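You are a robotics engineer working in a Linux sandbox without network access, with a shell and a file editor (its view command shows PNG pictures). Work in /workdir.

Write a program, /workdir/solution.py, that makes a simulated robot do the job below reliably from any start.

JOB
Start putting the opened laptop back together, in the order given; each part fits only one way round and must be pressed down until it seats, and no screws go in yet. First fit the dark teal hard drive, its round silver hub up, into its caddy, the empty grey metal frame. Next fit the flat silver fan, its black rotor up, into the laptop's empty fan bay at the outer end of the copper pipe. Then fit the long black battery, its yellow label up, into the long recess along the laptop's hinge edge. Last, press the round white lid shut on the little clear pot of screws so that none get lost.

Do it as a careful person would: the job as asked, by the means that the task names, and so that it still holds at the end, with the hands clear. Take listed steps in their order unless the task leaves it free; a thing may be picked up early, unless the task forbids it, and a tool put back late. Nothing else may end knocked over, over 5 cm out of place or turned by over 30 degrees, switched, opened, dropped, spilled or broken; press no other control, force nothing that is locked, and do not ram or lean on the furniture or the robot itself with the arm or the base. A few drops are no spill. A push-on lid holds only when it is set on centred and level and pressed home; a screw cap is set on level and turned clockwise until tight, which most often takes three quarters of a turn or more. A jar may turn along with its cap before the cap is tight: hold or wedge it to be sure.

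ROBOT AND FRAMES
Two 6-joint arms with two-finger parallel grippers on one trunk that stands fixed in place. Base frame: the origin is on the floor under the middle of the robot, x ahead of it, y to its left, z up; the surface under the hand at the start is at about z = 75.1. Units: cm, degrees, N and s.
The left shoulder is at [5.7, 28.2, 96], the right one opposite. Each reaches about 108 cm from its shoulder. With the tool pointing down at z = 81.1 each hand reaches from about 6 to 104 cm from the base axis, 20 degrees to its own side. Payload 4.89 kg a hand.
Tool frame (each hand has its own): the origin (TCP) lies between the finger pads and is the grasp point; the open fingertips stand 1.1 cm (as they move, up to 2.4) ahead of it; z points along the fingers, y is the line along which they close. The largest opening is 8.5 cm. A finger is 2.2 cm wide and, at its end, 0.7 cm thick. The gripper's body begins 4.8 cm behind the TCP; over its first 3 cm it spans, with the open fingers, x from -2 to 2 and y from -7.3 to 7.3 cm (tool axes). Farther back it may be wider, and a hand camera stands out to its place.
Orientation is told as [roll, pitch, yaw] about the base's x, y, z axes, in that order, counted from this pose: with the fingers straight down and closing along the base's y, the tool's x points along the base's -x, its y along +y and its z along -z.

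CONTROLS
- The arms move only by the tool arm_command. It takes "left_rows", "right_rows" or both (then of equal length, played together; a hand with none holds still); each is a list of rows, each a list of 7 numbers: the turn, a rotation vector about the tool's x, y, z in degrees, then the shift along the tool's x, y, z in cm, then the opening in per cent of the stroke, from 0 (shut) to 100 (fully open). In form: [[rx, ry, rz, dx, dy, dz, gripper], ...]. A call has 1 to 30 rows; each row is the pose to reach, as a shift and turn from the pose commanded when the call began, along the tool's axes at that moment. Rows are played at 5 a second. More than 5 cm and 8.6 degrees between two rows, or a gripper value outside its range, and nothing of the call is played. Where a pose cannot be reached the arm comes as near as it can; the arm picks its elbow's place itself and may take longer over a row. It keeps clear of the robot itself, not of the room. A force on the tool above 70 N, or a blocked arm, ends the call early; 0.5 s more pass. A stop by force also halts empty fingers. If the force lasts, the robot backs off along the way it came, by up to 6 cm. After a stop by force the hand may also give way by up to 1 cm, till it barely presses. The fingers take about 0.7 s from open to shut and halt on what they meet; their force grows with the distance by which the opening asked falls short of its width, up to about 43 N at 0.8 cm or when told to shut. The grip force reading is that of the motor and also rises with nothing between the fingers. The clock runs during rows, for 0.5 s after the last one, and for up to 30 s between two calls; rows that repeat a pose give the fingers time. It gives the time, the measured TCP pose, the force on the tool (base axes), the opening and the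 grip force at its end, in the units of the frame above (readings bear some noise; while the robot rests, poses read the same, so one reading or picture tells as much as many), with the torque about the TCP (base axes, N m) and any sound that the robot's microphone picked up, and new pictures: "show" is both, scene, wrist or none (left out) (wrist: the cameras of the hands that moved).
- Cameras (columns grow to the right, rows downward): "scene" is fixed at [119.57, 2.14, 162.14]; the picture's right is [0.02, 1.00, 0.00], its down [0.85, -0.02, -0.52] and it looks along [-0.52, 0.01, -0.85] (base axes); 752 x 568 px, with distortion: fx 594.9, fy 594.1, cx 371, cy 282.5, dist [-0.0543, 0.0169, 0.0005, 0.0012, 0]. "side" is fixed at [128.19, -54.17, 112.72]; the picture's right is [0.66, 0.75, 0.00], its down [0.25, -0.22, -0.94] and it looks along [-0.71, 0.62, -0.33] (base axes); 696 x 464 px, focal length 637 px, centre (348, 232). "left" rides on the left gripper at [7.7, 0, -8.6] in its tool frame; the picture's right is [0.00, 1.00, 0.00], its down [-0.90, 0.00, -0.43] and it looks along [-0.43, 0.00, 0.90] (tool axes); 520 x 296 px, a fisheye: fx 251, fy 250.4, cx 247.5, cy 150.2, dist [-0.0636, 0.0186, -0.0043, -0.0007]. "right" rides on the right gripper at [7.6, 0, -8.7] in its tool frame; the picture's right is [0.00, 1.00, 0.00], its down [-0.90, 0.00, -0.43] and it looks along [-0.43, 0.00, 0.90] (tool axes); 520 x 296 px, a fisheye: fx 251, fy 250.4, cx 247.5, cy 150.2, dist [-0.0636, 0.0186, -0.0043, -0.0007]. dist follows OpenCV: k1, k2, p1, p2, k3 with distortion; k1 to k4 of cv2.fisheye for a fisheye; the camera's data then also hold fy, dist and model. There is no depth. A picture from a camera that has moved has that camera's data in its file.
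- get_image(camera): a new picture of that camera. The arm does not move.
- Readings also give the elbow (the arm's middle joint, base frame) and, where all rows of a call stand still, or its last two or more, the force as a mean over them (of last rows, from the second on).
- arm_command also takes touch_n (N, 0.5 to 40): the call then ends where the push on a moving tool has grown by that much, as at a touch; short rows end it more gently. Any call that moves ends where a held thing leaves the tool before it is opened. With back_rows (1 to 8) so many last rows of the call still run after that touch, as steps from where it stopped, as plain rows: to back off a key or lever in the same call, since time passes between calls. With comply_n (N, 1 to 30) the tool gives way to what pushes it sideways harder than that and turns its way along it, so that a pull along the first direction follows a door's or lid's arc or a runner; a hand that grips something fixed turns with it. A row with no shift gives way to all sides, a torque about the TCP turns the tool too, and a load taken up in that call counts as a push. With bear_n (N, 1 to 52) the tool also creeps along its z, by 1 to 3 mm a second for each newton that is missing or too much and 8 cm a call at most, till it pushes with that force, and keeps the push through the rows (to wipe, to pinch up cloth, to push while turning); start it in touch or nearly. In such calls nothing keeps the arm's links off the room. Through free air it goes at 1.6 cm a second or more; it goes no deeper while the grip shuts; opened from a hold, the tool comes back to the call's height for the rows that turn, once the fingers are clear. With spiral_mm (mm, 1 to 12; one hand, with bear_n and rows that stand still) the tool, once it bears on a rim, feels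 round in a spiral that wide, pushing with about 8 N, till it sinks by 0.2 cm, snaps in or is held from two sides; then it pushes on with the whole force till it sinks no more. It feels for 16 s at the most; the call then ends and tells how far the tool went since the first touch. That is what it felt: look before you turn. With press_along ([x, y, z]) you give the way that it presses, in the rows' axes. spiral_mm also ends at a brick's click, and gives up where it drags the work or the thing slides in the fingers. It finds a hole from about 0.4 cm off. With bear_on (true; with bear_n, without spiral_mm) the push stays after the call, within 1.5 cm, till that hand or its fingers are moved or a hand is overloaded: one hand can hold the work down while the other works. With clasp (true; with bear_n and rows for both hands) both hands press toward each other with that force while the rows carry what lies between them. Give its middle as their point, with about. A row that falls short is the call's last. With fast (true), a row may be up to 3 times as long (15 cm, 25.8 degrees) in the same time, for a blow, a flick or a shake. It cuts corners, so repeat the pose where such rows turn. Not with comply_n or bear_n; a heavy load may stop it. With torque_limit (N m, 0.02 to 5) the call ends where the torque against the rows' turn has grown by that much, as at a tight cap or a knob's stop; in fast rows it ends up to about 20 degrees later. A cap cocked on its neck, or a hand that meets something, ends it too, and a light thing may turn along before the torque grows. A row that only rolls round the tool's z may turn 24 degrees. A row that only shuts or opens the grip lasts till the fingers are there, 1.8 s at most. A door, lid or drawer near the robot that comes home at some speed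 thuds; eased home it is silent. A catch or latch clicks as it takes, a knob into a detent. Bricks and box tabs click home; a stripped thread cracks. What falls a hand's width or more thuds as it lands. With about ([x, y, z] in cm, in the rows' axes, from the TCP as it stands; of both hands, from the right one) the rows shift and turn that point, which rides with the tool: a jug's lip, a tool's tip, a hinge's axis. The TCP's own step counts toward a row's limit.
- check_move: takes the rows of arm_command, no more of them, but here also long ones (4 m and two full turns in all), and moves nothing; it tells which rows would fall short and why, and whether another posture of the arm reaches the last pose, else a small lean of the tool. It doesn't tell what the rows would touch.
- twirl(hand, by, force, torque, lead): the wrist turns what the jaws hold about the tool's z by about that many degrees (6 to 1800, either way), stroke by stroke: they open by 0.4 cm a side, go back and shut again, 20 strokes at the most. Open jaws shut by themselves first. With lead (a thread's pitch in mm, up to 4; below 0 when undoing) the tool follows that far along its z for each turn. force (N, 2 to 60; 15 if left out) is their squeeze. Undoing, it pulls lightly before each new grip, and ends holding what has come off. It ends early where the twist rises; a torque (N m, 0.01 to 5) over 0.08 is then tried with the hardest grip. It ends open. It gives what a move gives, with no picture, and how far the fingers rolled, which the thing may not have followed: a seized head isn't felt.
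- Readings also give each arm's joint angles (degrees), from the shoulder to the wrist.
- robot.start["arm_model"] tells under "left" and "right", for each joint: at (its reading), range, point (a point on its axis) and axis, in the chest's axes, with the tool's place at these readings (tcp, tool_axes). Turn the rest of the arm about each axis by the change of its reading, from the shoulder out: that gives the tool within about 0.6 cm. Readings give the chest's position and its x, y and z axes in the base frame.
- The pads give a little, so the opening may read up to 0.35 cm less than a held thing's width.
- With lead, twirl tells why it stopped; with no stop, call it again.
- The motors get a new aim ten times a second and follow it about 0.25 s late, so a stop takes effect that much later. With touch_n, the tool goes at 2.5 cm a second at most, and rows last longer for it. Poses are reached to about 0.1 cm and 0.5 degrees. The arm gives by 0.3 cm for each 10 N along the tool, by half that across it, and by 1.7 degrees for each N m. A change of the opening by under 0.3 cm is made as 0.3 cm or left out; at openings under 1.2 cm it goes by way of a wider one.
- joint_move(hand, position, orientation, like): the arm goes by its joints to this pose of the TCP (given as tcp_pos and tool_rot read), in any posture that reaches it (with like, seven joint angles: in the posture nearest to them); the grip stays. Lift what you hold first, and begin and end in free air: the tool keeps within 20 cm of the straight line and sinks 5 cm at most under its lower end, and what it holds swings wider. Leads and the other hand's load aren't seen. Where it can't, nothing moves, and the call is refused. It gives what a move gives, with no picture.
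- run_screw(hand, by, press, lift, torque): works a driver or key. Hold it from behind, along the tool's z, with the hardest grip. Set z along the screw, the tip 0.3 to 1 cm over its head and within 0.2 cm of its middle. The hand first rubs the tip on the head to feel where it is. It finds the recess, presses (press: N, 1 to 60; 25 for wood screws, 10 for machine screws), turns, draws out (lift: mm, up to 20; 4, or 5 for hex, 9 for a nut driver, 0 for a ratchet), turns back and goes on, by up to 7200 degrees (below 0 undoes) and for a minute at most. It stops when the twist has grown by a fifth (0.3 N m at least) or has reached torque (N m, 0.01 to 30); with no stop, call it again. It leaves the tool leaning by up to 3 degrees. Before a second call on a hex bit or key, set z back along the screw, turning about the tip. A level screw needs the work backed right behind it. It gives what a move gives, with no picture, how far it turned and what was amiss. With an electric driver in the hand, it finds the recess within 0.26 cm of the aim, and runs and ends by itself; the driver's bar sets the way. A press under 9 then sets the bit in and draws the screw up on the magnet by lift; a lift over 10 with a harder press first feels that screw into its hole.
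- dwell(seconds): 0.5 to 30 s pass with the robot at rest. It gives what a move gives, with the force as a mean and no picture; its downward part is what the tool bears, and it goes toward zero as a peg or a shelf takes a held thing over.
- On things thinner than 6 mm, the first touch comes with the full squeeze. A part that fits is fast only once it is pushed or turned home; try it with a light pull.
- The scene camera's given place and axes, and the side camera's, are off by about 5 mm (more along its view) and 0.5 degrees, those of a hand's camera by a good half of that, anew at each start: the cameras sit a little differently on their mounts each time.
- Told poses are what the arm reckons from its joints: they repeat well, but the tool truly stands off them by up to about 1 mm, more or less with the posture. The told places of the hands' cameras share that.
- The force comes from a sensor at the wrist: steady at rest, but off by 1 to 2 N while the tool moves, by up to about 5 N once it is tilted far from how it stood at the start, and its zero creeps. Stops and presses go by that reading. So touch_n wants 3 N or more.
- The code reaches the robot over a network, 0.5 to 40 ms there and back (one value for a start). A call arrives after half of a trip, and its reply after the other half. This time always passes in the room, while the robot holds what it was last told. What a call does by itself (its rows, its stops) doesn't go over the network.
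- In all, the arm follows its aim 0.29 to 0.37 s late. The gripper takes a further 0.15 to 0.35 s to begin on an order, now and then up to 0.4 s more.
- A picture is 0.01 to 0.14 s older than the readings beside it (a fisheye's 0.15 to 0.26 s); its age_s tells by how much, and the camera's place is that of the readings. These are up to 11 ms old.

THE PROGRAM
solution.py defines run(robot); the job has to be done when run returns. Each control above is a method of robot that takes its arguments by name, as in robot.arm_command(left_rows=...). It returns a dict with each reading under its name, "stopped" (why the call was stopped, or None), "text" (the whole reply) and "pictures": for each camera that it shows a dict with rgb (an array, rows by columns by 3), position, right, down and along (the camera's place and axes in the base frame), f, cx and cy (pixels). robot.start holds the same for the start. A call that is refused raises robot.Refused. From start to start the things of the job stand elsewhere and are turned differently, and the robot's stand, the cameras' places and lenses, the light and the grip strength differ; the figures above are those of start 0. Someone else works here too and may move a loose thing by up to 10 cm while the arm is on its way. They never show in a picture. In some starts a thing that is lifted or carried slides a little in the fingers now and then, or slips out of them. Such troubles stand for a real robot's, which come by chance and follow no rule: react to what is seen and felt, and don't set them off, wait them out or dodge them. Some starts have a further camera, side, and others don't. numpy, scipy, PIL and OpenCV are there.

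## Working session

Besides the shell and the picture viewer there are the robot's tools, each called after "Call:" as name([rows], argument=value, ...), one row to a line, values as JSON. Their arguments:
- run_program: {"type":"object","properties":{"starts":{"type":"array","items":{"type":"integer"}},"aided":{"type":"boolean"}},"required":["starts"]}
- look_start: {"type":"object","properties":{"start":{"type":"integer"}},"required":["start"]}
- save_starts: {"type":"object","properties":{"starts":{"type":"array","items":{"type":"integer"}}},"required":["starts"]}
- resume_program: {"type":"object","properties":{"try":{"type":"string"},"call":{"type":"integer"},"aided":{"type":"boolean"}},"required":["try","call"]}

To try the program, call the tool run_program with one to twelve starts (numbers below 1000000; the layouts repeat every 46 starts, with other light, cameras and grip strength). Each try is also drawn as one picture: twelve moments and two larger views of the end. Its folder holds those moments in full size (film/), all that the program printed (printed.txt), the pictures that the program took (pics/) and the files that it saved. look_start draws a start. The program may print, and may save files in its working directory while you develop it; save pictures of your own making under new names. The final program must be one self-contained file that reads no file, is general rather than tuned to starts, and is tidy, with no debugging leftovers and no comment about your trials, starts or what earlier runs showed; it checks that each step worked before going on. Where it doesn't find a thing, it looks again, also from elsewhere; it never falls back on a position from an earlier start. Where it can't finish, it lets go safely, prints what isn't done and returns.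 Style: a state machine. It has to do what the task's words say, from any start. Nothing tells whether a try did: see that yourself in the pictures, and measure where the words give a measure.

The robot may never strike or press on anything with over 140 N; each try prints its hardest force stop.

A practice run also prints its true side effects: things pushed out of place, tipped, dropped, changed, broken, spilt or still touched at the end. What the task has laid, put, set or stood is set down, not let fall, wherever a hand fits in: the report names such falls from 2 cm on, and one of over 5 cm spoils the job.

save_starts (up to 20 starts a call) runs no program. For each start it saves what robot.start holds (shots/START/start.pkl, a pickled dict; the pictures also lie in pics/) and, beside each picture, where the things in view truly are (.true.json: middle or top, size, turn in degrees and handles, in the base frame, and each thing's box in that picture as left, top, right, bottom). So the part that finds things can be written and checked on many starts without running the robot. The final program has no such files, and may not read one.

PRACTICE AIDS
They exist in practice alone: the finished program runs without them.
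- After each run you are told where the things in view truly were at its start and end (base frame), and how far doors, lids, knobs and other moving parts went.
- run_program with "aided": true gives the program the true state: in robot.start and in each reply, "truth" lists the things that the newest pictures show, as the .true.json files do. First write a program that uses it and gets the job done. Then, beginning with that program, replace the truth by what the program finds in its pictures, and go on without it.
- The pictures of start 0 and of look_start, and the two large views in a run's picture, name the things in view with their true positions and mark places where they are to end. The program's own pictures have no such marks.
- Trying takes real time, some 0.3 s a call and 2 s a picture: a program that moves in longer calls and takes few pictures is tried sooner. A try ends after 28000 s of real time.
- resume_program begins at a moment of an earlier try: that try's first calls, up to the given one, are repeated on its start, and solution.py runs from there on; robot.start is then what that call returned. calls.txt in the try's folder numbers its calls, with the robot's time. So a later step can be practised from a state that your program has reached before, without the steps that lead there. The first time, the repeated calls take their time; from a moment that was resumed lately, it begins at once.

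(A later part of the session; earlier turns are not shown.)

View /workdir/tmp/a.png

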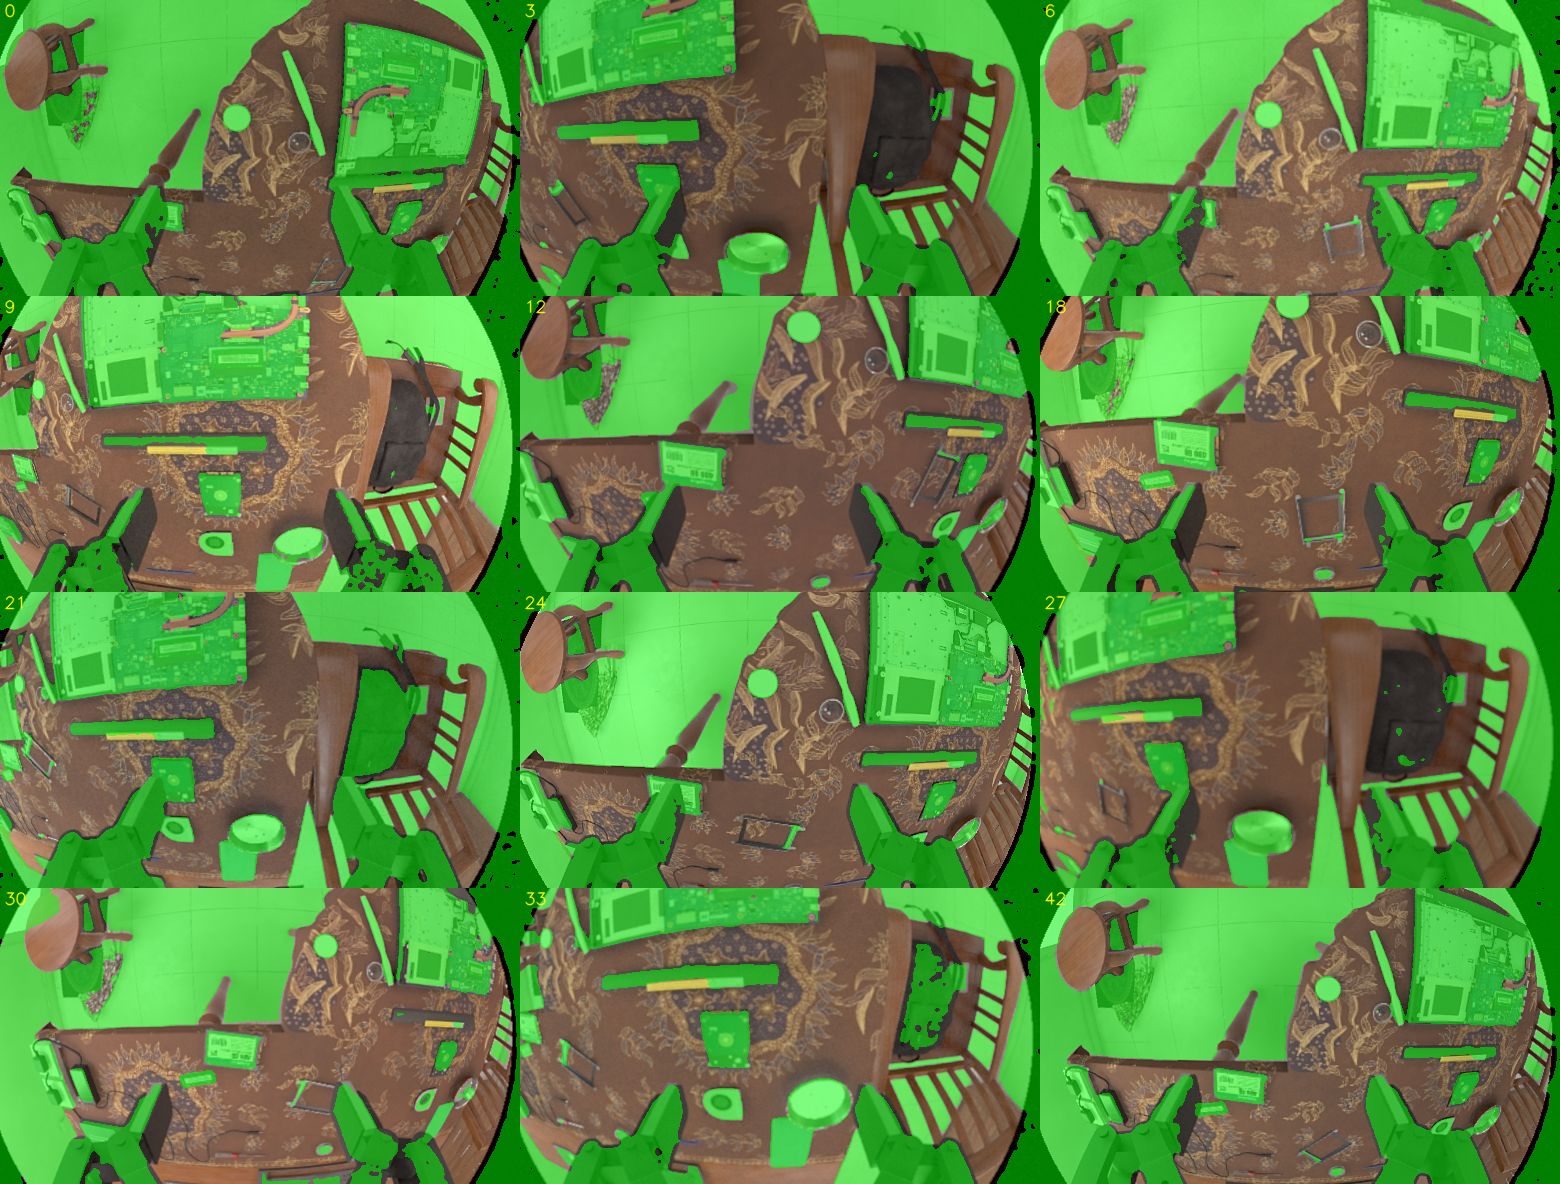

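```bash
cd /workdir && cat src/a_head.py src/b_draw.py src/c_models.py
```

```text
"""Put the hard drive, the fan and the battery back in place and shut the pot of screws.

Every thing is known by a small drawing of its top side. A drawing is searched for in a
picture, then fitted to the picture's edges, which gives the thing's pose. A state machine
takes each part through the same states: find, pick, carry, set down, inspect and press.
Units are cm, degrees and N; poses are in the robot's base frame.
"""
from collections import Counter
from dataclasses import dataclass
from functools import cached_property
from itertools import product

import cv2
import numpy as np
from scipy.ndimage import gaussian_filter1d
from scipy.spatial.transform import Rotation

UP = np.array([0.0, 0.0, 1.0])
FLIP = np.diag([-1.0, 1.0, -1.0])
TABLE_Z = 75.1


# ------------------------------------------------------------------ geometry

def wrap(angle):
    return (angle + 180.0) % 360.0 - 180.0


def turn(vector):
    return Rotation.from_rotvec(vector, degrees=True).as_matrix()


def along(angle):
    return np.array([np.cos(np.radians(angle)), np.sin(np.radians(angle)), 0.0])


class Pose:
    """A place p and the axes R (as columns) of a frame."""

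    def __init__(self, p, R):
        self.p, self.R = np.array(p, float), np.array(R, float)

    @staticmethod
    def flat(x, y, z=0.0, yaw=0.0):
        return Pose([x, y, z], turn(UP * yaw))

    def __matmul__(self, other):
        return Pose(self.p + self.R @ other.p, self.R @ other.R)

    def __call__(self, points):
        return np.asarray(points, float) @ self.R.T + self.p

    def inverse(self):
        return Pose(-self.R.T @ self.p, self.R.T)

    def moved(self, shift):
        return Pose(self.p + shift, self.R)

    def raised(self, height):
        return self.moved(UP * height)

    def at_height(self, z):
        return self.raised(z - self.p[2])

    def nudged(self, step):
        """The pose shifted by step[:3] and turned by step[3:], both along its own axes."""
        return self @ Pose(step[:3], turn(step[3:]))

    @property
    def yaw(self):
        return float(np.degrees(np.arctan2(self.R[1, 0] - self.R[0, 1], self.R[0, 0] + self.R[1, 1])))

    @property
    def tilt(self):
        return float(np.degrees(np.arccos(min(1.0, abs(self.R[2, 2])))))

    def levelled(self):
        return Pose.flat(*self.p, self.yaw)


def apart(a, b):
    """The level distance between two poses."""
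    return float(np.linalg.norm((a.p - b.p)[:2]))


# ------------------------------------------------------------------ drawings of the things

CLOTH, BLACK, DARK, GREY = (95, 60, 44), (28, 28, 26), (52, 52, 48), (95, 95, 92)
STEEL, PALE, WHITE = (140, 138, 132), (170, 172, 168), (205, 203, 198)
TEAL, BLUE, SKY, GREEN = (32, 72, 70), (58, 80, 105), (65, 115, 165), (48, 96, 52)
GOLD, YELLOW, COPPER = (150, 122, 60), (212, 188, 55), (172, 105, 65)


def box(x0, x1, y0, y1):
    return [(x0, y0), (x1, y0), (x1, y1), (x0, y1)]


def disc(x, y, radius):
    return [(x + radius * np.cos(a), y + radius * np.sin(a)) for a in np.radians(np.arange(0, 360, 7.5))]


class Drawing:
    """A thing's top side as patches (colour, height, outline), painted in their order.

    The edges of patches with a height are used for fitting; those with None only give the look.
    """
    GRAIN = 0.02

    def __init__(self, name, top, patches, pitch=0.2, round_=False):
        self.name, self.top, self.round = name, top, round_
        corners = np.concatenate([outline for _, _, outline in patches])
        self.low, self.high = corners.min(0), corners.max(0)
        self.hull = cv2.convexHull(corners.astype(np.float32))[:, 0]
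        self.origin = self.low - 1.5
        width, height = np.ceil((self.high + 1.5 - self.origin) / self.GRAIN).astype(int)
        self.paint = np.full((height, width, 3), CLOTH, np.uint8)
        self.cover = np.zeros((height, width), np.uint8)
        for colour, _, outline in patches:
            outline = [np.round(self.pixels(outline) * 16).astype(np.int32)]
            cv2.fillPoly(self.paint, outline, colour, shift=4)
            cv2.fillPoly(self.cover, outline, 255, shift=4)
        samples = np.concatenate([self.trace(z, outline, pitch) for _, z, outline in patches if z is not None])
        sides = [self.colours(samples[:, :2] + d * samples[:, 3:5]) for d in (-0.04, 0.04)]
        samples = samples[np.abs(sides[0] - sides[1]).max(1) > 15]
        self.points, self.normals = samples[:, :3], samples[:, 3:]

    @staticmethod
    def trace(z, outline, pitch):
        """Points along an outline, away from its corners, with their normals."""
        loop = np.array(list(outline) + [outline[0]], float)
        run = np.r_[0, np.cumsum(np.linalg.norm(np.diff(loop, axis=0), axis=1))]
        count = max(8, int(run[-1] / pitch))
        spots = (np.arange(count) + 0.5) * run[-1] / count
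        before, at, after = (np.c_[np.interp(s, run, loop[:, 0]), np.interp(s, run, loop[:, 1])]
                             for s in ((spots + d) % run[-1] for d in (-0.07, 0, 0.07)))
        chord = after - before
        length = np.linalg.norm(chord, axis=1)
        rows = np.c_[at, np.full(count, z), chord[:, 1] / length, -chord[:, 0] / length, np.zeros(count)]
        return rows[length > 0.131]

    def distances(self, points):
        """How far points in the drawing's frame lie outside its outline."""
        return np.array([-cv2.pointPolygonTest(self.hull, (float(x), float(y)), True) for x, y, _ in points])

    def footprint(self, margin):
        """A grid of points under the thing and around it."""
        xs, ys = (np.linspace(low - margin, high + margin, int((high - low + 2 * margin) / 0.4))
                  for low, high in zip(self.low, self.high))
        return np.array([(x, y, 0.0) for x in xs for y in ys])

    def pixels(self, points):
        return (np.asarray(points) - self.origin) / self.GRAIN

    def colours(self, points):
        return sample(self.paint, self.pixels(points))

    def template(self, yaw, grain):
        """The colours and the weights of the drawing turned by yaw, centred on its origin."""
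        frame = Pose.flat(0, 0, 0, yaw)
        half = np.ceil((np.abs(self.hull @ frame.R[:2, :2].T).max(0) + 0.6) / grain).astype(int)
        fine = [(np.arange((2 * h + 1) * 3) - 3 * h - 1) * grain / 3 for h in half]
        spots = self.pixels(np.dstack(np.meshgrid(*fine)) @ frame.R[:2, :2])
        colour, cover = (cv2.resize(sample(layer, spots), tuple(2 * half + 1), interpolation=cv2.INTER_AREA)
                         for layer in (self.paint, self.cover))
        rim = cv2.dilate(cover, cv2.getStructuringElement(cv2.MORPH_ELLIPSE, (2 * int(0.55 / grain) + 1,) * 2))
        return cv2.GaussianBlur(colour, (0, 0), 0.7), (rim > 20).astype(np.float32)


def sample(image, pixels):
    """The image's values at the given (column, row) places, of any shape."""
    pixels = np.asarray(pixels, np.float32)
    grid = pixels.reshape(len(pixels), -1, 2)
    values = cv2.remap(image, grid, None, cv2.INTER_LINEAR, borderMode=cv2.BORDER_REPLICATE)
    return values.reshape(pixels.shape[:-1] + image.shape[2:]).astype(np.float32)



# Each drawing has its origin on the thing's underside; the laptop's is on the table under it.
DRIVE = Drawing("hard drive", 0.7, [
    (DARK, None, box(-5, 5, -3.5, 3.5)),
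    (GOLD, None, box(-5, -4.55, -2.05, 2.25)),
    (TEAL, None, [(-4.52, -3.3), (1.24, -3.31), (2.19, -2.4), (2.2, 2.82), (1.59, 3.31), (-4.52, 3.3)]),
    (PALE, 0.67, disc(-0.4, 0, 1.12)), (GOLD, None, disc(-0.4, 0, 0.97)), (PALE, None, disc(-0.4, 0, 0.45)),
    *[(STEEL, 0.7, disc(x, y, 0.31)) for x in (-3.6, 4.06) for y in (-3.085, 3.085)],
    (PALE, 0.69, box(-2.54, -1.97, -2.33, -1.28)), (PALE, 0.6, box(2.8, 3.61, 1.17, 2.02)),
    *[(PALE, 0.6, disc(x, y, 0.19)) for x, y in ((2.61, 0.49), (4.21, 0.99), (3.61, -2.01))]])

CADDY = Drawing("caddy", 0.5, [
    (DARK, None, box(-5, 4.8, -3.55, 3.55)),
    (CLOTH, 0.06, box(-4.2, 3.61, -2.78, 2.8)),
    (GREY, None, box(4.1, 4.8, -3.55, 3.55)),
    (STEEL, 0.47, box(4.75, 4.86, -3.5, 3.5)),
    (STEEL, 0.52, box(4.8, 5.8, 2.49, 3.16)), (STEEL, 0.52, box(4.8, 5.8, -3.14, -2.45)),
    (STEEL, 0.49, disc(5.85, 2.82, 0.33)), (STEEL, 0.49, disc(5.85, -2.82, 0.33)),
    (STEEL, 0.86, box(-6.05, 4.9, 3.56, 3.66)), (STEEL, 0.86, box(-6.05, 4.9, -3.63, -3.53)),
    (STEEL, 0.87, disc(-6.02, 3.32, 0.31)), (STEEL, 0.87, disc(-6.02, -3.25, 0.31)),
    *[(DARK, None, disc(x, y, 0.12)) for x, y in ((5.85, 2.82), (5.85, -2.82), (-6.02, 3.32), (-6.02, -3.25))]],
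    pitch=0.25)

FAN = Drawing("fan", 0.7, [
    (PALE, 0.71, [(-3.47, -3.1), (0.44, -3.0), (1.61, -2.72), (2.32, -2.26), (2.86, -1.63), (3.17, -0.84),
                  (3.35, 0.23), (3.19, 1.29), (2.79, 2.36), (2.16, 3.19), (1.32, 3.8), (0.61, 4.04),
                  (-0.71, 4.21), (-3.49, 4.06)]),
    (WHITE, None, box(-3.6, -2.65, -0.4, 3.2)),
    (BLACK, 0.68, disc(-0.02, -0.02, 1.99)), (DARK, None, disc(0, 0, 1.15))])

BATTERY = Drawing("battery", 1.0, [
    (DARK, None, [(-14.35, -1.15), (-5.2, -1.15), (-5.2, -1.7), (14.35, -1.55), (14.35, 1.7), (-14.35, 1.7)]),
    (YELLOW, 0.98, box(-5.14, 4.84, -1.63, -0.43)), (WHITE, 0.98, box(4.84, 9.59, -1.63, -0.43))])

POT = Drawing("pot", 1.65, [(STEEL, 1.65, disc(0, 0, 1.66)), (CLOTH, 1.65, disc(0, 0, 1.56))], pitch=0.15, round_=True)

LID = Drawing("lid", 0.7, [(WHITE, z, disc(0, 0, 1.86)) for z in (0.0, 0.68)], pitch=0.15, round_=True)

LAPTOP = Drawing("laptop", 1.4, [
    (DARK, None, box(-17.45, 17.45, -12.3, 12.2)),
    (PALE, None, box(-16.7, 17, -3.8, 8.65)), (PALE, None, box(-15, -3.6, -11.6, -3.7)),
    (BLUE, None, box(-3, 17.3, -12, 1)),
    (DARK, 1.04, box(-12.57, -5.64, -10.52, -4.99)), (DARK, 1.03, box(-14.34, -13.33, -10.91, -7.74)),
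    (DARK, None, box(-2, 0.4, 6.1, 8.3)), (DARK, None, box(2.7, 6.6, 6.15, 8.3)), (DARK, None, box(6, 8.2, 1.2, 3)),
    (DARK, 1.1, box(9.8, 13.65, 8.59, 9.6)),
    (WHITE, 1.55, box(-1.54, 0.41, 6.86, 7.73)),
    (GREEN, None, box(3.65, 5.85, 1, 3.9)), (WHITE, 1.66, box(3.65, 5.85, 1.6, 3.25)),
    (STEEL, 1.43, [(14.01, 9.25), (17.1, 9.36), (17.06, 11.39), (15.42, 11.38), (15.3, 10.52), (14.06, 10.41)]),
    (DARK, 1.46, disc(14.52, 9.92, 0.19)), (DARK, 1.46, disc(16.18, 9.93, 0.19)),
    (GREY, 1.47, [(-17.52, 9.83), (-14.38, 9.76), (-14.45, 10.36), (-15.83, 10.41), (-15.88, 11.28), (-17.52, 11.22)]),
    (STEEL, None, box(15.9, 16.9, 1.2, 8.3)),
    (COPPER, None, [(5.75, -3.25), (11.14, -3.19), (12.77, -2.8), (14.14, -2.13), (15.18, -1.11), (15.73, 0.03),
                    (15.95, 1.24), (15.9, 4.78), (14.95, 4.78), (14.95, 0.6), (14.2, -0.9), (13.28, -1.63),
                    (11.98, -2.17), (10.56, -2.37), (5.73, -2.59)]),
    (DARK, 2.03, box(14.88, 15.91, 1.42, 1.99)), (WHITE, 2.05, box(14.95, 15.9, 4.76, 8.43)),
    (YELLOW, 1.85, box(16.06, 17.41, 0.36, 1.06)),
    *[(WHITE, 1.7, disc(x, y, 0.29)) for x, y in ((10.54, -0.22), (11.24, -0.23), (11.93, -0.49), (11.84, -1.25))],
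    (WHITE, 1.56, box(9.62, 10.2, 0, 1.03)),
    (GREEN, None, box(4.3, 11.2, -7.65, -5)), (WHITE, 1.66, box(5.19, 10.52, -6.86, -5.75)),
    (WHITE, 1.56, box(13.77, 15.38, -5.1, -4.37)), (WHITE, 1.73, box(15.86, 17.37, -4.67, -3.07)),
    (WHITE, 1.74, box(15.38, 17.41, -8.56, -7.35)), (WHITE, None, box(1.89, 3.15, -11.35, -10)),
    *[(DARK, 1.05, disc(x, y, 0.14)) for x, y in ((-11.07, 7.93), (-7.4, 7.93), (-7.42, 4.93), (-10.32, 2.93),
                                                 (-6.3, 2.97), (-11.02, 0.97), (-6.98, 1.0), (-15.37, 3.0))],
    (GREY, 1.02, box(-5.37, -3.8, 5.65, 6.29)), (GREY, 1.02, box(-5.37, -3.81, -0.06, 0.59))], pitch=0.25)
```

```bash
cd /workdir && cat src/d_see.py src/e_arm.py
```

```text
# ------------------------------------------------------------------ seeing

LYING = (5.0, 5.0, 0.0, 0.0, 0.0, 30.0)      # how far a pose may differ from the guess: shifts, turns
LOOSE = (2.0, 2.0, 0.4, 5.0, 5.0, 20.0)
MOUNT_PLAY = (0.4, 0.4, 0.4, 0.4, 0.4, 0.4)


class View:
    """A picture with its camera. A hand camera's view also knows the hand, which hides things."""

    def __init__(self, picture, mount=None, tool=None, opening=None):
        self.data, self.tool, self.opening = picture, tool, opening
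        self.rgb = np.asarray(picture["rgb"], np.float32)
        axes = np.array([picture[name] for name in ("right", "down", "along")], float).T
        self.told = Pose(picture["position"], Rotation.from_matrix(axes).as_matrix())
        self.camera = self.told if mount is None else self.told.nudged(mount)
        self.screens = []

    def project(self, points, camera=None):
        x, y, z = np.moveaxis((camera or self.camera).inverse()(points), -1, 0)
        k = self.data.get("dist")
        if self.data.get("model") == "fisheye":
            radius = np.hypot(x, y) + 1e-9
            angle = np.minimum(np.arctan2(radius, z), 1.35)
            scale = angle * np.polyval([k[3], k[2], k[1], k[0], 1], angle ** 2) / radius
            x, y = x * scale, y * scale
        else:
            x, y = np.clip(x / np.maximum(z, 1e-3), -1.5, 1.5), np.clip(y / np.maximum(z, 1e-3), -1.5, 1.5)
            if k is not None:
                r2 = x * x + y * y
                gain = np.polyval([k[4], k[1], k[0], 1], r2)
                x, y = (x * gain + 2 * k[2] * x * y + k[3] * (r2 + 2 * x * x),
                        y * gain + 2 * k[3] * x * y + k[2] * (r2 + 2 * y * y))
        return np.stack([self.data["f"] * x + self.data["cx"],
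                         self.data.get("fy", self.data["f"]) * y + self.data["cy"]], -1)

    def shows(self, points):
        """Which points lie in the picture and are hidden neither by the hand nor by a screen."""
        pixels = self.project(points)
        shown = ((pixels > 3) & (pixels < np.array(self.rgb.shape[1::-1]) - 4)).all(-1)
        if self.tool is not None:
            shown &= np.linalg.norm(pixels - [self.data["cx"], self.data["cy"]], axis=-1) < 215
            eye, ends = (self.tool.inverse()(p) for p in (self.camera.p, points))
            for x in (1.3, 0.0, -1.3):
                share = (eye[0] - x) / np.maximum(eye[0] - ends[..., 0], 1e-3)
                _, y, z = np.moveaxis(eye + (ends - eye) * share[..., None], -1, 0)
                behind = tip_reach(self.opening) + 0.25 - z
                beside = np.abs(y) - self.opening / 2
                finger = (beside > -0.2 - 1.2 * np.maximum(behind - 3.5, 0)) & (beside < 1.2 + 0.9 * behind)
                shown &= ~((share < 1.03) & (behind > 0) & (finger | (z < -3.6)))
        for drawing, pose in self.screens:
            eye, ends = (pose.inverse()(p) for p in (self.camera.p, points))
            for z in (0.0, drawing.top):
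                share = (eye[2] - z) / np.maximum(eye[2] - ends[..., 2], 1e-3)
                spot = (eye + (ends - eye) * share[..., None])[..., :2]
                inside = (np.linalg.norm(spot, axis=-1) < drawing.high[0] + 0.1 if drawing.round else
                          ((spot > drawing.low - 0.05) & (spot < drawing.high + 0.05)).all(-1))
                shown &= ~(inside & (share < 1.0))
        return shown

    @cached_property
    def cloth(self):
        """1 where the picture shows the tablecloth, which is reddish and has little blue."""
        red, green, blue = np.moveaxis(np.log(cv2.GaussianBlur(self.rgb, (0, 0), 2.0) + 4.0), -1, 0)
        redness = red - green
        brown = redness > np.percentile(redness, 75)
        return ((redness > 0.2 * np.median(redness[brown])) & (blue < np.median(blue[brown]) + 0.75)).astype(np.float32)

    def bareness(self, points):
        """The share of the points that show bare cloth."""
        return float(np.mean(sample(self.cloth, self.project(points)) * self.shows(points)))

    def from_above(self, area, z, grain):
        """The picture laid flat on a plane, rows along y; its known part; the first cell's place."""
        xs, ys = (np.arange(low, high, grain) for low, high in area)
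        points = np.dstack(np.meshgrid(xs, ys) + (np.full((len(ys), len(xs)), z),))
        blur = 0.4 * grain * self.data["f"] / (1.2 * (self.camera.p[2] - z))
        return (sample(cv2.GaussianBlur(self.rgb, (0, 0), blur), self.project(points)),
                self.shows(points), points[0, 0])


def tones(rgb):
    """Brightness and two colour differences, in which light and colour cast are mere offsets."""
    r, g, b = np.moveaxis(np.log(rgb + 12.0), -1, 0)
    return np.dstack([(r + g + b) / 3, 2.5 * (r - g), 1.5 * (g - b)]).astype(np.float32)


def likeness_of_pattern(drawing, rgb, known, grain):
    """For each cell of a flat picture: how well the drawing matches there, and at which yaw."""
    image = tones(rgb)
    image = (image - np.median(image[known], 0)) * known[..., None]
    energy = (image ** 2).sum(2)
    best, best_yaw = np.zeros(known.shape, np.float32), np.zeros(known.shape)

    def summed(layer, kernel):
        return cv2.filter2D(layer, -1, kernel, borderType=cv2.BORDER_CONSTANT)

    for yaw in np.arange(-180, 180, 5 if drawing is BATTERY else 7.5):
        colours, weight = drawing.template(yaw, grain)
        weight /= weight.sum()
        pattern = tones(colours)
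        pattern -= np.tensordot(weight, pattern, 2)
        spread = np.sum(weight[..., None] * pattern ** 2)
        match = sum(summed(image[..., c], weight * pattern[..., c]) for c in range(3))
        variance = summed(energy, weight) - (summed(image, weight) ** 2).sum(2)
        likeness = match / np.sqrt(spread * (np.maximum(variance, 0) + 0.1 * spread))
        best_yaw[likeness > best] = yaw
        best = np.maximum(best, likeness)
    return best, best_yaw


def likeness_of_circle(drawing, rgb, known, grain):
    """The same for the lid, a pale disc, and for the pot, of which only the pale rim shows."""
    blue = np.log(rgb[..., 2] + 12.0)
    blue[~known] = np.median(blue[known])
    size, votes = blue.shape[::-1], np.zeros(blue.shape, np.float32)

    def at(radius, angle):
        shift = np.c_[np.eye(2), -along(angle)[:2] * radius / grain]
        return cv2.warpAffine(blue, shift, size, borderMode=cv2.BORDER_REPLICATE)

    angles = np.arange(0, 360, 15)
    for angle in angles:
        if drawing is POT:
            contrast = (at(1.61, angle) - np.maximum(at(1.3, angle), at(1.92, angle))) / 0.2
        else:
            inner = at(1.6, angle)
            contrast = (inner - at(2.1, angle) - 2 * np.abs(inner - at(0.7, angle))) / 0.4
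        votes += np.clip(contrast, -0.3, 1)
    return votes / len(angles), np.zeros(blue.shape)


def search(drawing, view, area, z, count=3):
    """The likeliest poses of a thing that lies at height z, with their likeness."""
    size = np.max(drawing.high - drawing.low)
    grain = 0.1 if drawing.round else float(np.clip(size / 40, 0.2, 0.35 if drawing is BATTERY else 0.6))
    area = [(low - size / 2, high + size / 2) for low, high in area]
    rgb, known, corner = view.from_above(area, z + drawing.top, grain)
    if known.sum() < 50:
        return []
    best, yaws = (likeness_of_circle if drawing.round else likeness_of_pattern)(drawing, rgb, known, grain)
    found = []
    for _ in range(count):
        _, likeness, _, (column, row) = cv2.minMaxLoc(best)
        if likeness < 0.3:
            break
        found.append((likeness, Pose.flat(corner[0] + column * grain, corner[1] + row * grain, z, yaws[row, column])))
        cv2.circle(best, (column, row), int(max(2.0, size / 4) / grain), 0, -1)
    return found


def match_edges(drawing, pose, view, reach):
    """For each edge point in view: where the picture shows it, within reach pixels across the edge.

    Gives the points, their places and normals in the picture, and how alike they look.
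    """
    facing = np.sum((pose.inverse()(view.camera.p) - drawing.points) * drawing.normals, 1) > 1.0
    shown = view.shows(pose(drawing.points)) & (facing | (drawing.points[:, 2] > 0))
    points, normals = drawing.points[shown], drawing.normals[shown]
    if len(points) == 0:
        return points, np.zeros((0, 2)), np.zeros((0, 2)), np.zeros(0)
    at = view.project(pose(points))
    across, tangent = ((view.project(pose(points + 0.01 * d)) - at) / 0.01 for d in (normals, np.cross(UP, normals)))
    tangent /= np.linalg.norm(tangent, axis=1, keepdims=True) + 1e-9
    normal = tangent[:, ::-1] * [1, -1]
    scale = np.sum(across * normal, 1)
    normal *= np.sign(scale)[:, None]
    steps = np.arange(-24, 25) / 6 / np.maximum(np.abs(scale), 1.0)[:, None]
    expected = drawing.colours(points[:, None, :2] + steps[..., None] * normals[:, None, :2])
    expected = gaussian_filter1d(expected, 5.0, axis=1, order=1, mode="nearest")[:, 9:40:3] * 6
    offsets = np.arange(-2 * reach - 8, 2 * reach + 9) / 2
    line = at[:, None] + offsets[:, None] * normal[:, None]
    seen = sum(sample(view.rgb, line + side * tangent[:, None]) for side in (-1, 0, 1)) / 3
    seen = gaussian_filter1d(seen, 0.8, axis=1, order=1, mode="nearest")[:, 2:-2] * 2
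    windows = np.lib.stride_tricks.sliding_window_view(seen, expected.shape[1], axis=1)
    wanted = np.sum(expected ** 2, (1, 2))[:, None] + 1e-6
    overlap = np.einsum("nsck,nkc->ns", windows, expected)
    likeness = overlap / np.sqrt(wanted * (np.sum(windows ** 2, (2, 3)) + 0.02 * wanted + 6))
    merit = np.maximum(likeness, 0) ** 2 * np.minimum(overlap / wanted, 0.6) * (1 - 0.3 * np.linspace(-1, 1, likeness.shape[1]) ** 2)
    peak = (overlap[:, 1:-1] >= overlap[:, :-2]) & (overlap[:, 1:-1] >= overlap[:, 2:])
    rows, k = np.arange(len(at)), np.argmax(merit[:, 1:-1] * peak, 1) + 1
    before, top, after = (overlap[rows, k + d] for d in (-1, 0, 1))
    shift = (k + np.clip(0.5 * (after - before) / np.maximum(2 * top - before - after, 1e-6), -1, 1) - 2 * reach - 1) / 2
    return points, at + shift[:, None] * normal, normal, likeness[rows, k] * peak[rows, k - 1]


@dataclass
class Sighting:
    pose: Pose
    fit: float                  # the share of the edges in view that lie where the drawing has them
    shown: float                # the share of the drawing's edges that were in view
    mount: np.ndarray = None


def fit_drawing(drawing, guess, views, play=LYING, reaches=(12, 6, 3, 2), mount=None):
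    """Fit a pose to the edges in the views; with a mount given, fit the camera's mount as well."""
    play = np.r_[play, MOUNT_PLAY if mount is not None else np.zeros(6)]
    play[5] *= not drawing.round
    free = np.flatnonzero(play)
    state = np.r_[np.zeros(6), np.zeros(6) if mount is None else mount]

    def misfit(state):
        pose = guess.nudged(state[:6])
        return np.concatenate([
            np.sum((view.project(pose(points), None if mount is None else view.told.nudged(state[6:])) - at) * normal, 1)
            for view, (points, at, normal, _) in zip(views, matches)])

    for reach in reaches:
        if mount is not None:
            for view in views:
                view.camera = view.told.nudged(state[6:])
        matches = [match_edges(drawing, guess.nudged(state[:6]), view, reach) for view in views]
        likeness = np.concatenate([match[3] for match in matches])
        if len(likeness) < 12:
            return Sighting(guess, 0.0, 0.0, mount)
        errors = misfit(state)
        slopes = np.array([misfit(state + 0.01 * np.eye(12)[k]) - errors for k in free]).T / 0.01
        step = np.zeros(len(free))
        for width in np.geomspace(reach / 2, max(reach / 8, 0.4), 8):
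            weights = np.clip((likeness - 0.4) / 0.5, 0, 1) ** 2 / (1 + ((errors + slopes @ step) / width) ** 2) ** 2
            step = -np.linalg.solve((slopes.T * weights) @ slopes + np.diag(play[free] ** -2.0),
                                    (slopes.T * weights) @ errors + state[free] / play[free] ** 2)
        state[free] += step
    agreeing = (np.abs(misfit(state)) < 0.8) & (likeness > 0.6)
    return Sighting(guess.nudged(state[:6]), float(agreeing.mean()), len(agreeing) / len(drawing.points), state[6:])


def tip_reach(opening):
    """How far the fingertips stand ahead of the TCP: they swing forward as the hand shuts."""
    return float(np.interp(opening, [0, 1.7, 3.0, 3.7, 4.7, 5.9, 7.0, 7.8, 8.5],
                           [2.36, 2.41, 2.32, 2.24, 2.10, 1.89, 1.61, 1.33, 1.07]))



# ------------------------------------------------------------------ the hands

STROKE = 8.5
CAMERA_PLACE = np.array([-7.65, 0.0, 8.65])
SEAT_SOUNDS = ("snap", "click")


def hand_pose(place, yaw, lean=0.0):
    """A hand that looks along yaw; with a lean above zero its fingers point that way too."""
    return Pose(place, turn(UP * yaw) @ turn([0.0, -lean, 0.0]))


class Hand:
    """An arm with its gripper and camera.

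    Its poses are those of the tool frame stood upright: z runs up the fingers to the wrist,
    y is the line along which they close, and the camera looks along x.
    """

    def __init__(self, robot, side):
        self.robot, self.side = robot, side
        self.sign = 1 if side == "left" else -1
        self.base = np.array([6.0, 42.0 * self.sign, 96.0])
        self.rest = hand_pose([42.0, 52.0 * self.sign, 100.0], 0.0)
        self.mount, self.snapped = None, False
        self.read(robot.start)
        self.aim, self.order = self.pose, self.opening

    def read(self, reply):
        angles = Rotation.from_euler("xyz", reply[self.side + "_tool_rot"], degrees=True)
        self.pose = Pose(reply[self.side + "_tcp_pos"], angles.as_matrix())
        self.force = np.array(reply[self.side + "_wrist_force"], float)
        self.opening = reply[self.side + "_grip_width"]
        self.squeeze = reply[self.side + "_grasp_force"]
        heard = [line for line in reply.get("text", "").splitlines() if line.startswith("heard")]
        self.snapped |= any(sound in line for line in heard for sound in SEAT_SOUNDS)

    def posture(self, pose):
        """The arm's heading, how far it has to stretch and the angle of its last joint."""
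        wrist = pose.p + 24.2 * pose.R[:, 2] - self.base
        offset = np.arcsin(min(1.0, 13.4 / np.hypot(*wrist[:2])))
        heading = np.degrees(np.arctan2(wrist[1], wrist[0]) + self.sign * offset)
        across = along(heading + 90)
        link = np.cross(across, pose.R[:, 2])
        link /= np.linalg.norm(link)
        joint = wrist - 10.0 * link
        roll = np.degrees(np.arctan2(np.cross(link, pose.R[:, 0]) @ pose.R[:, 2], link @ pose.R[:, 0]))
        return heading, float(np.linalg.norm(joint - across * (joint @ across))), float(roll)

    def reaches(self, pose, spare=0.0):
        _, stretch, roll = self.posture(pose)
        return 20.0 < stretch < 81.2 - spare and abs(roll) < 172.0 - 4 * spare

    def path(self, goal, step):
        """Poses from the present aim to the goal; the wrist turns the way that its range allows."""
        ends = []
        for pose in (self.aim, goal):
            heading = self.posture(pose)[0]
            lean = Rotation.from_matrix(pose.R @ turn(UP * -pose.yaw)).as_rotvec(degrees=True)
            ends.append(np.r_[pose.p, heading + wrap(pose.yaw - heading), lean])
        change = ends[1] - ends[0]
        count = int(np.ceil(max(1, np.linalg.norm(change[:3]) / step, np.linalg.norm(change[3:]) / min(8, 3 * step))))
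        ways = (ends[0] + change * k / count for k in range(1, count + 1))
        return [Pose(way[:3], turn(way[4:]) @ turn(UP * way[3])) for way in ways]

    def play(self, poses, **options):
        """Go through the poses; gives why the arm stopped early, or None."""
        for first in range(0, len(poses), 20):
            batch = poses[first:first + 20]
            steps = [self.aim.inverse() @ pose for pose in batch]
            rows = [np.r_[FLIP @ Rotation.from_matrix(step.R).as_rotvec(degrees=True), FLIP @ step.p,
                          np.clip(100 * self.order / STROKE, 0, 100)].tolist() for step in steps]
            reply = self.robot.arm_command(**{self.side + "_rows": rows}, **options)
            self.read(reply)
            self.aim = batch[-1]
            if reply["stopped"] or np.linalg.norm(self.pose.p - self.aim.p) > 3.0:
                self.aim = self.pose
                return reply["stopped"] or "out of reach"
        return None

    def move(self, *goals, step=4.0, rest=0, **options):
        for goal in goals:
            poses = self.path(goal, step)
            stopped = self.play(poses + poses[-1:] * (rest if goal is goals[-1] else 0), **options)
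            if stopped:
                return stopped
        return None

    def settle(self, goal, within=0.05, step=2.0):
        """Go to a pose in free air, and correct until the readings agree with it."""
        for _ in range(4):
            stopped = self.move(goal, step=step, rest=3)
            miss = goal.inverse() @ self.pose
            if stopped or (np.linalg.norm(miss.p) < within and abs(miss.yaw) < 4 * within):
                return stopped
            self.aim = self.pose
        return None

    def open_to(self, width, rest=5):
        self.order = float(np.clip(width, 0.0, STROKE))
        return self.play([self.aim] * rest)

    def feel_down(self, depth, step=0.1):
        """Sink until something is touched; tells whether it was."""
        return self.move(self.aim.raised(-depth), step=step, touch_n=3.5) is not None

    def look(self):
        picture = self.robot.get_image(camera=self.side)["pictures"][self.side]
        return View(picture, self.mount, self.pose @ Pose([0, 0, 0], FLIP), self.opening)
```

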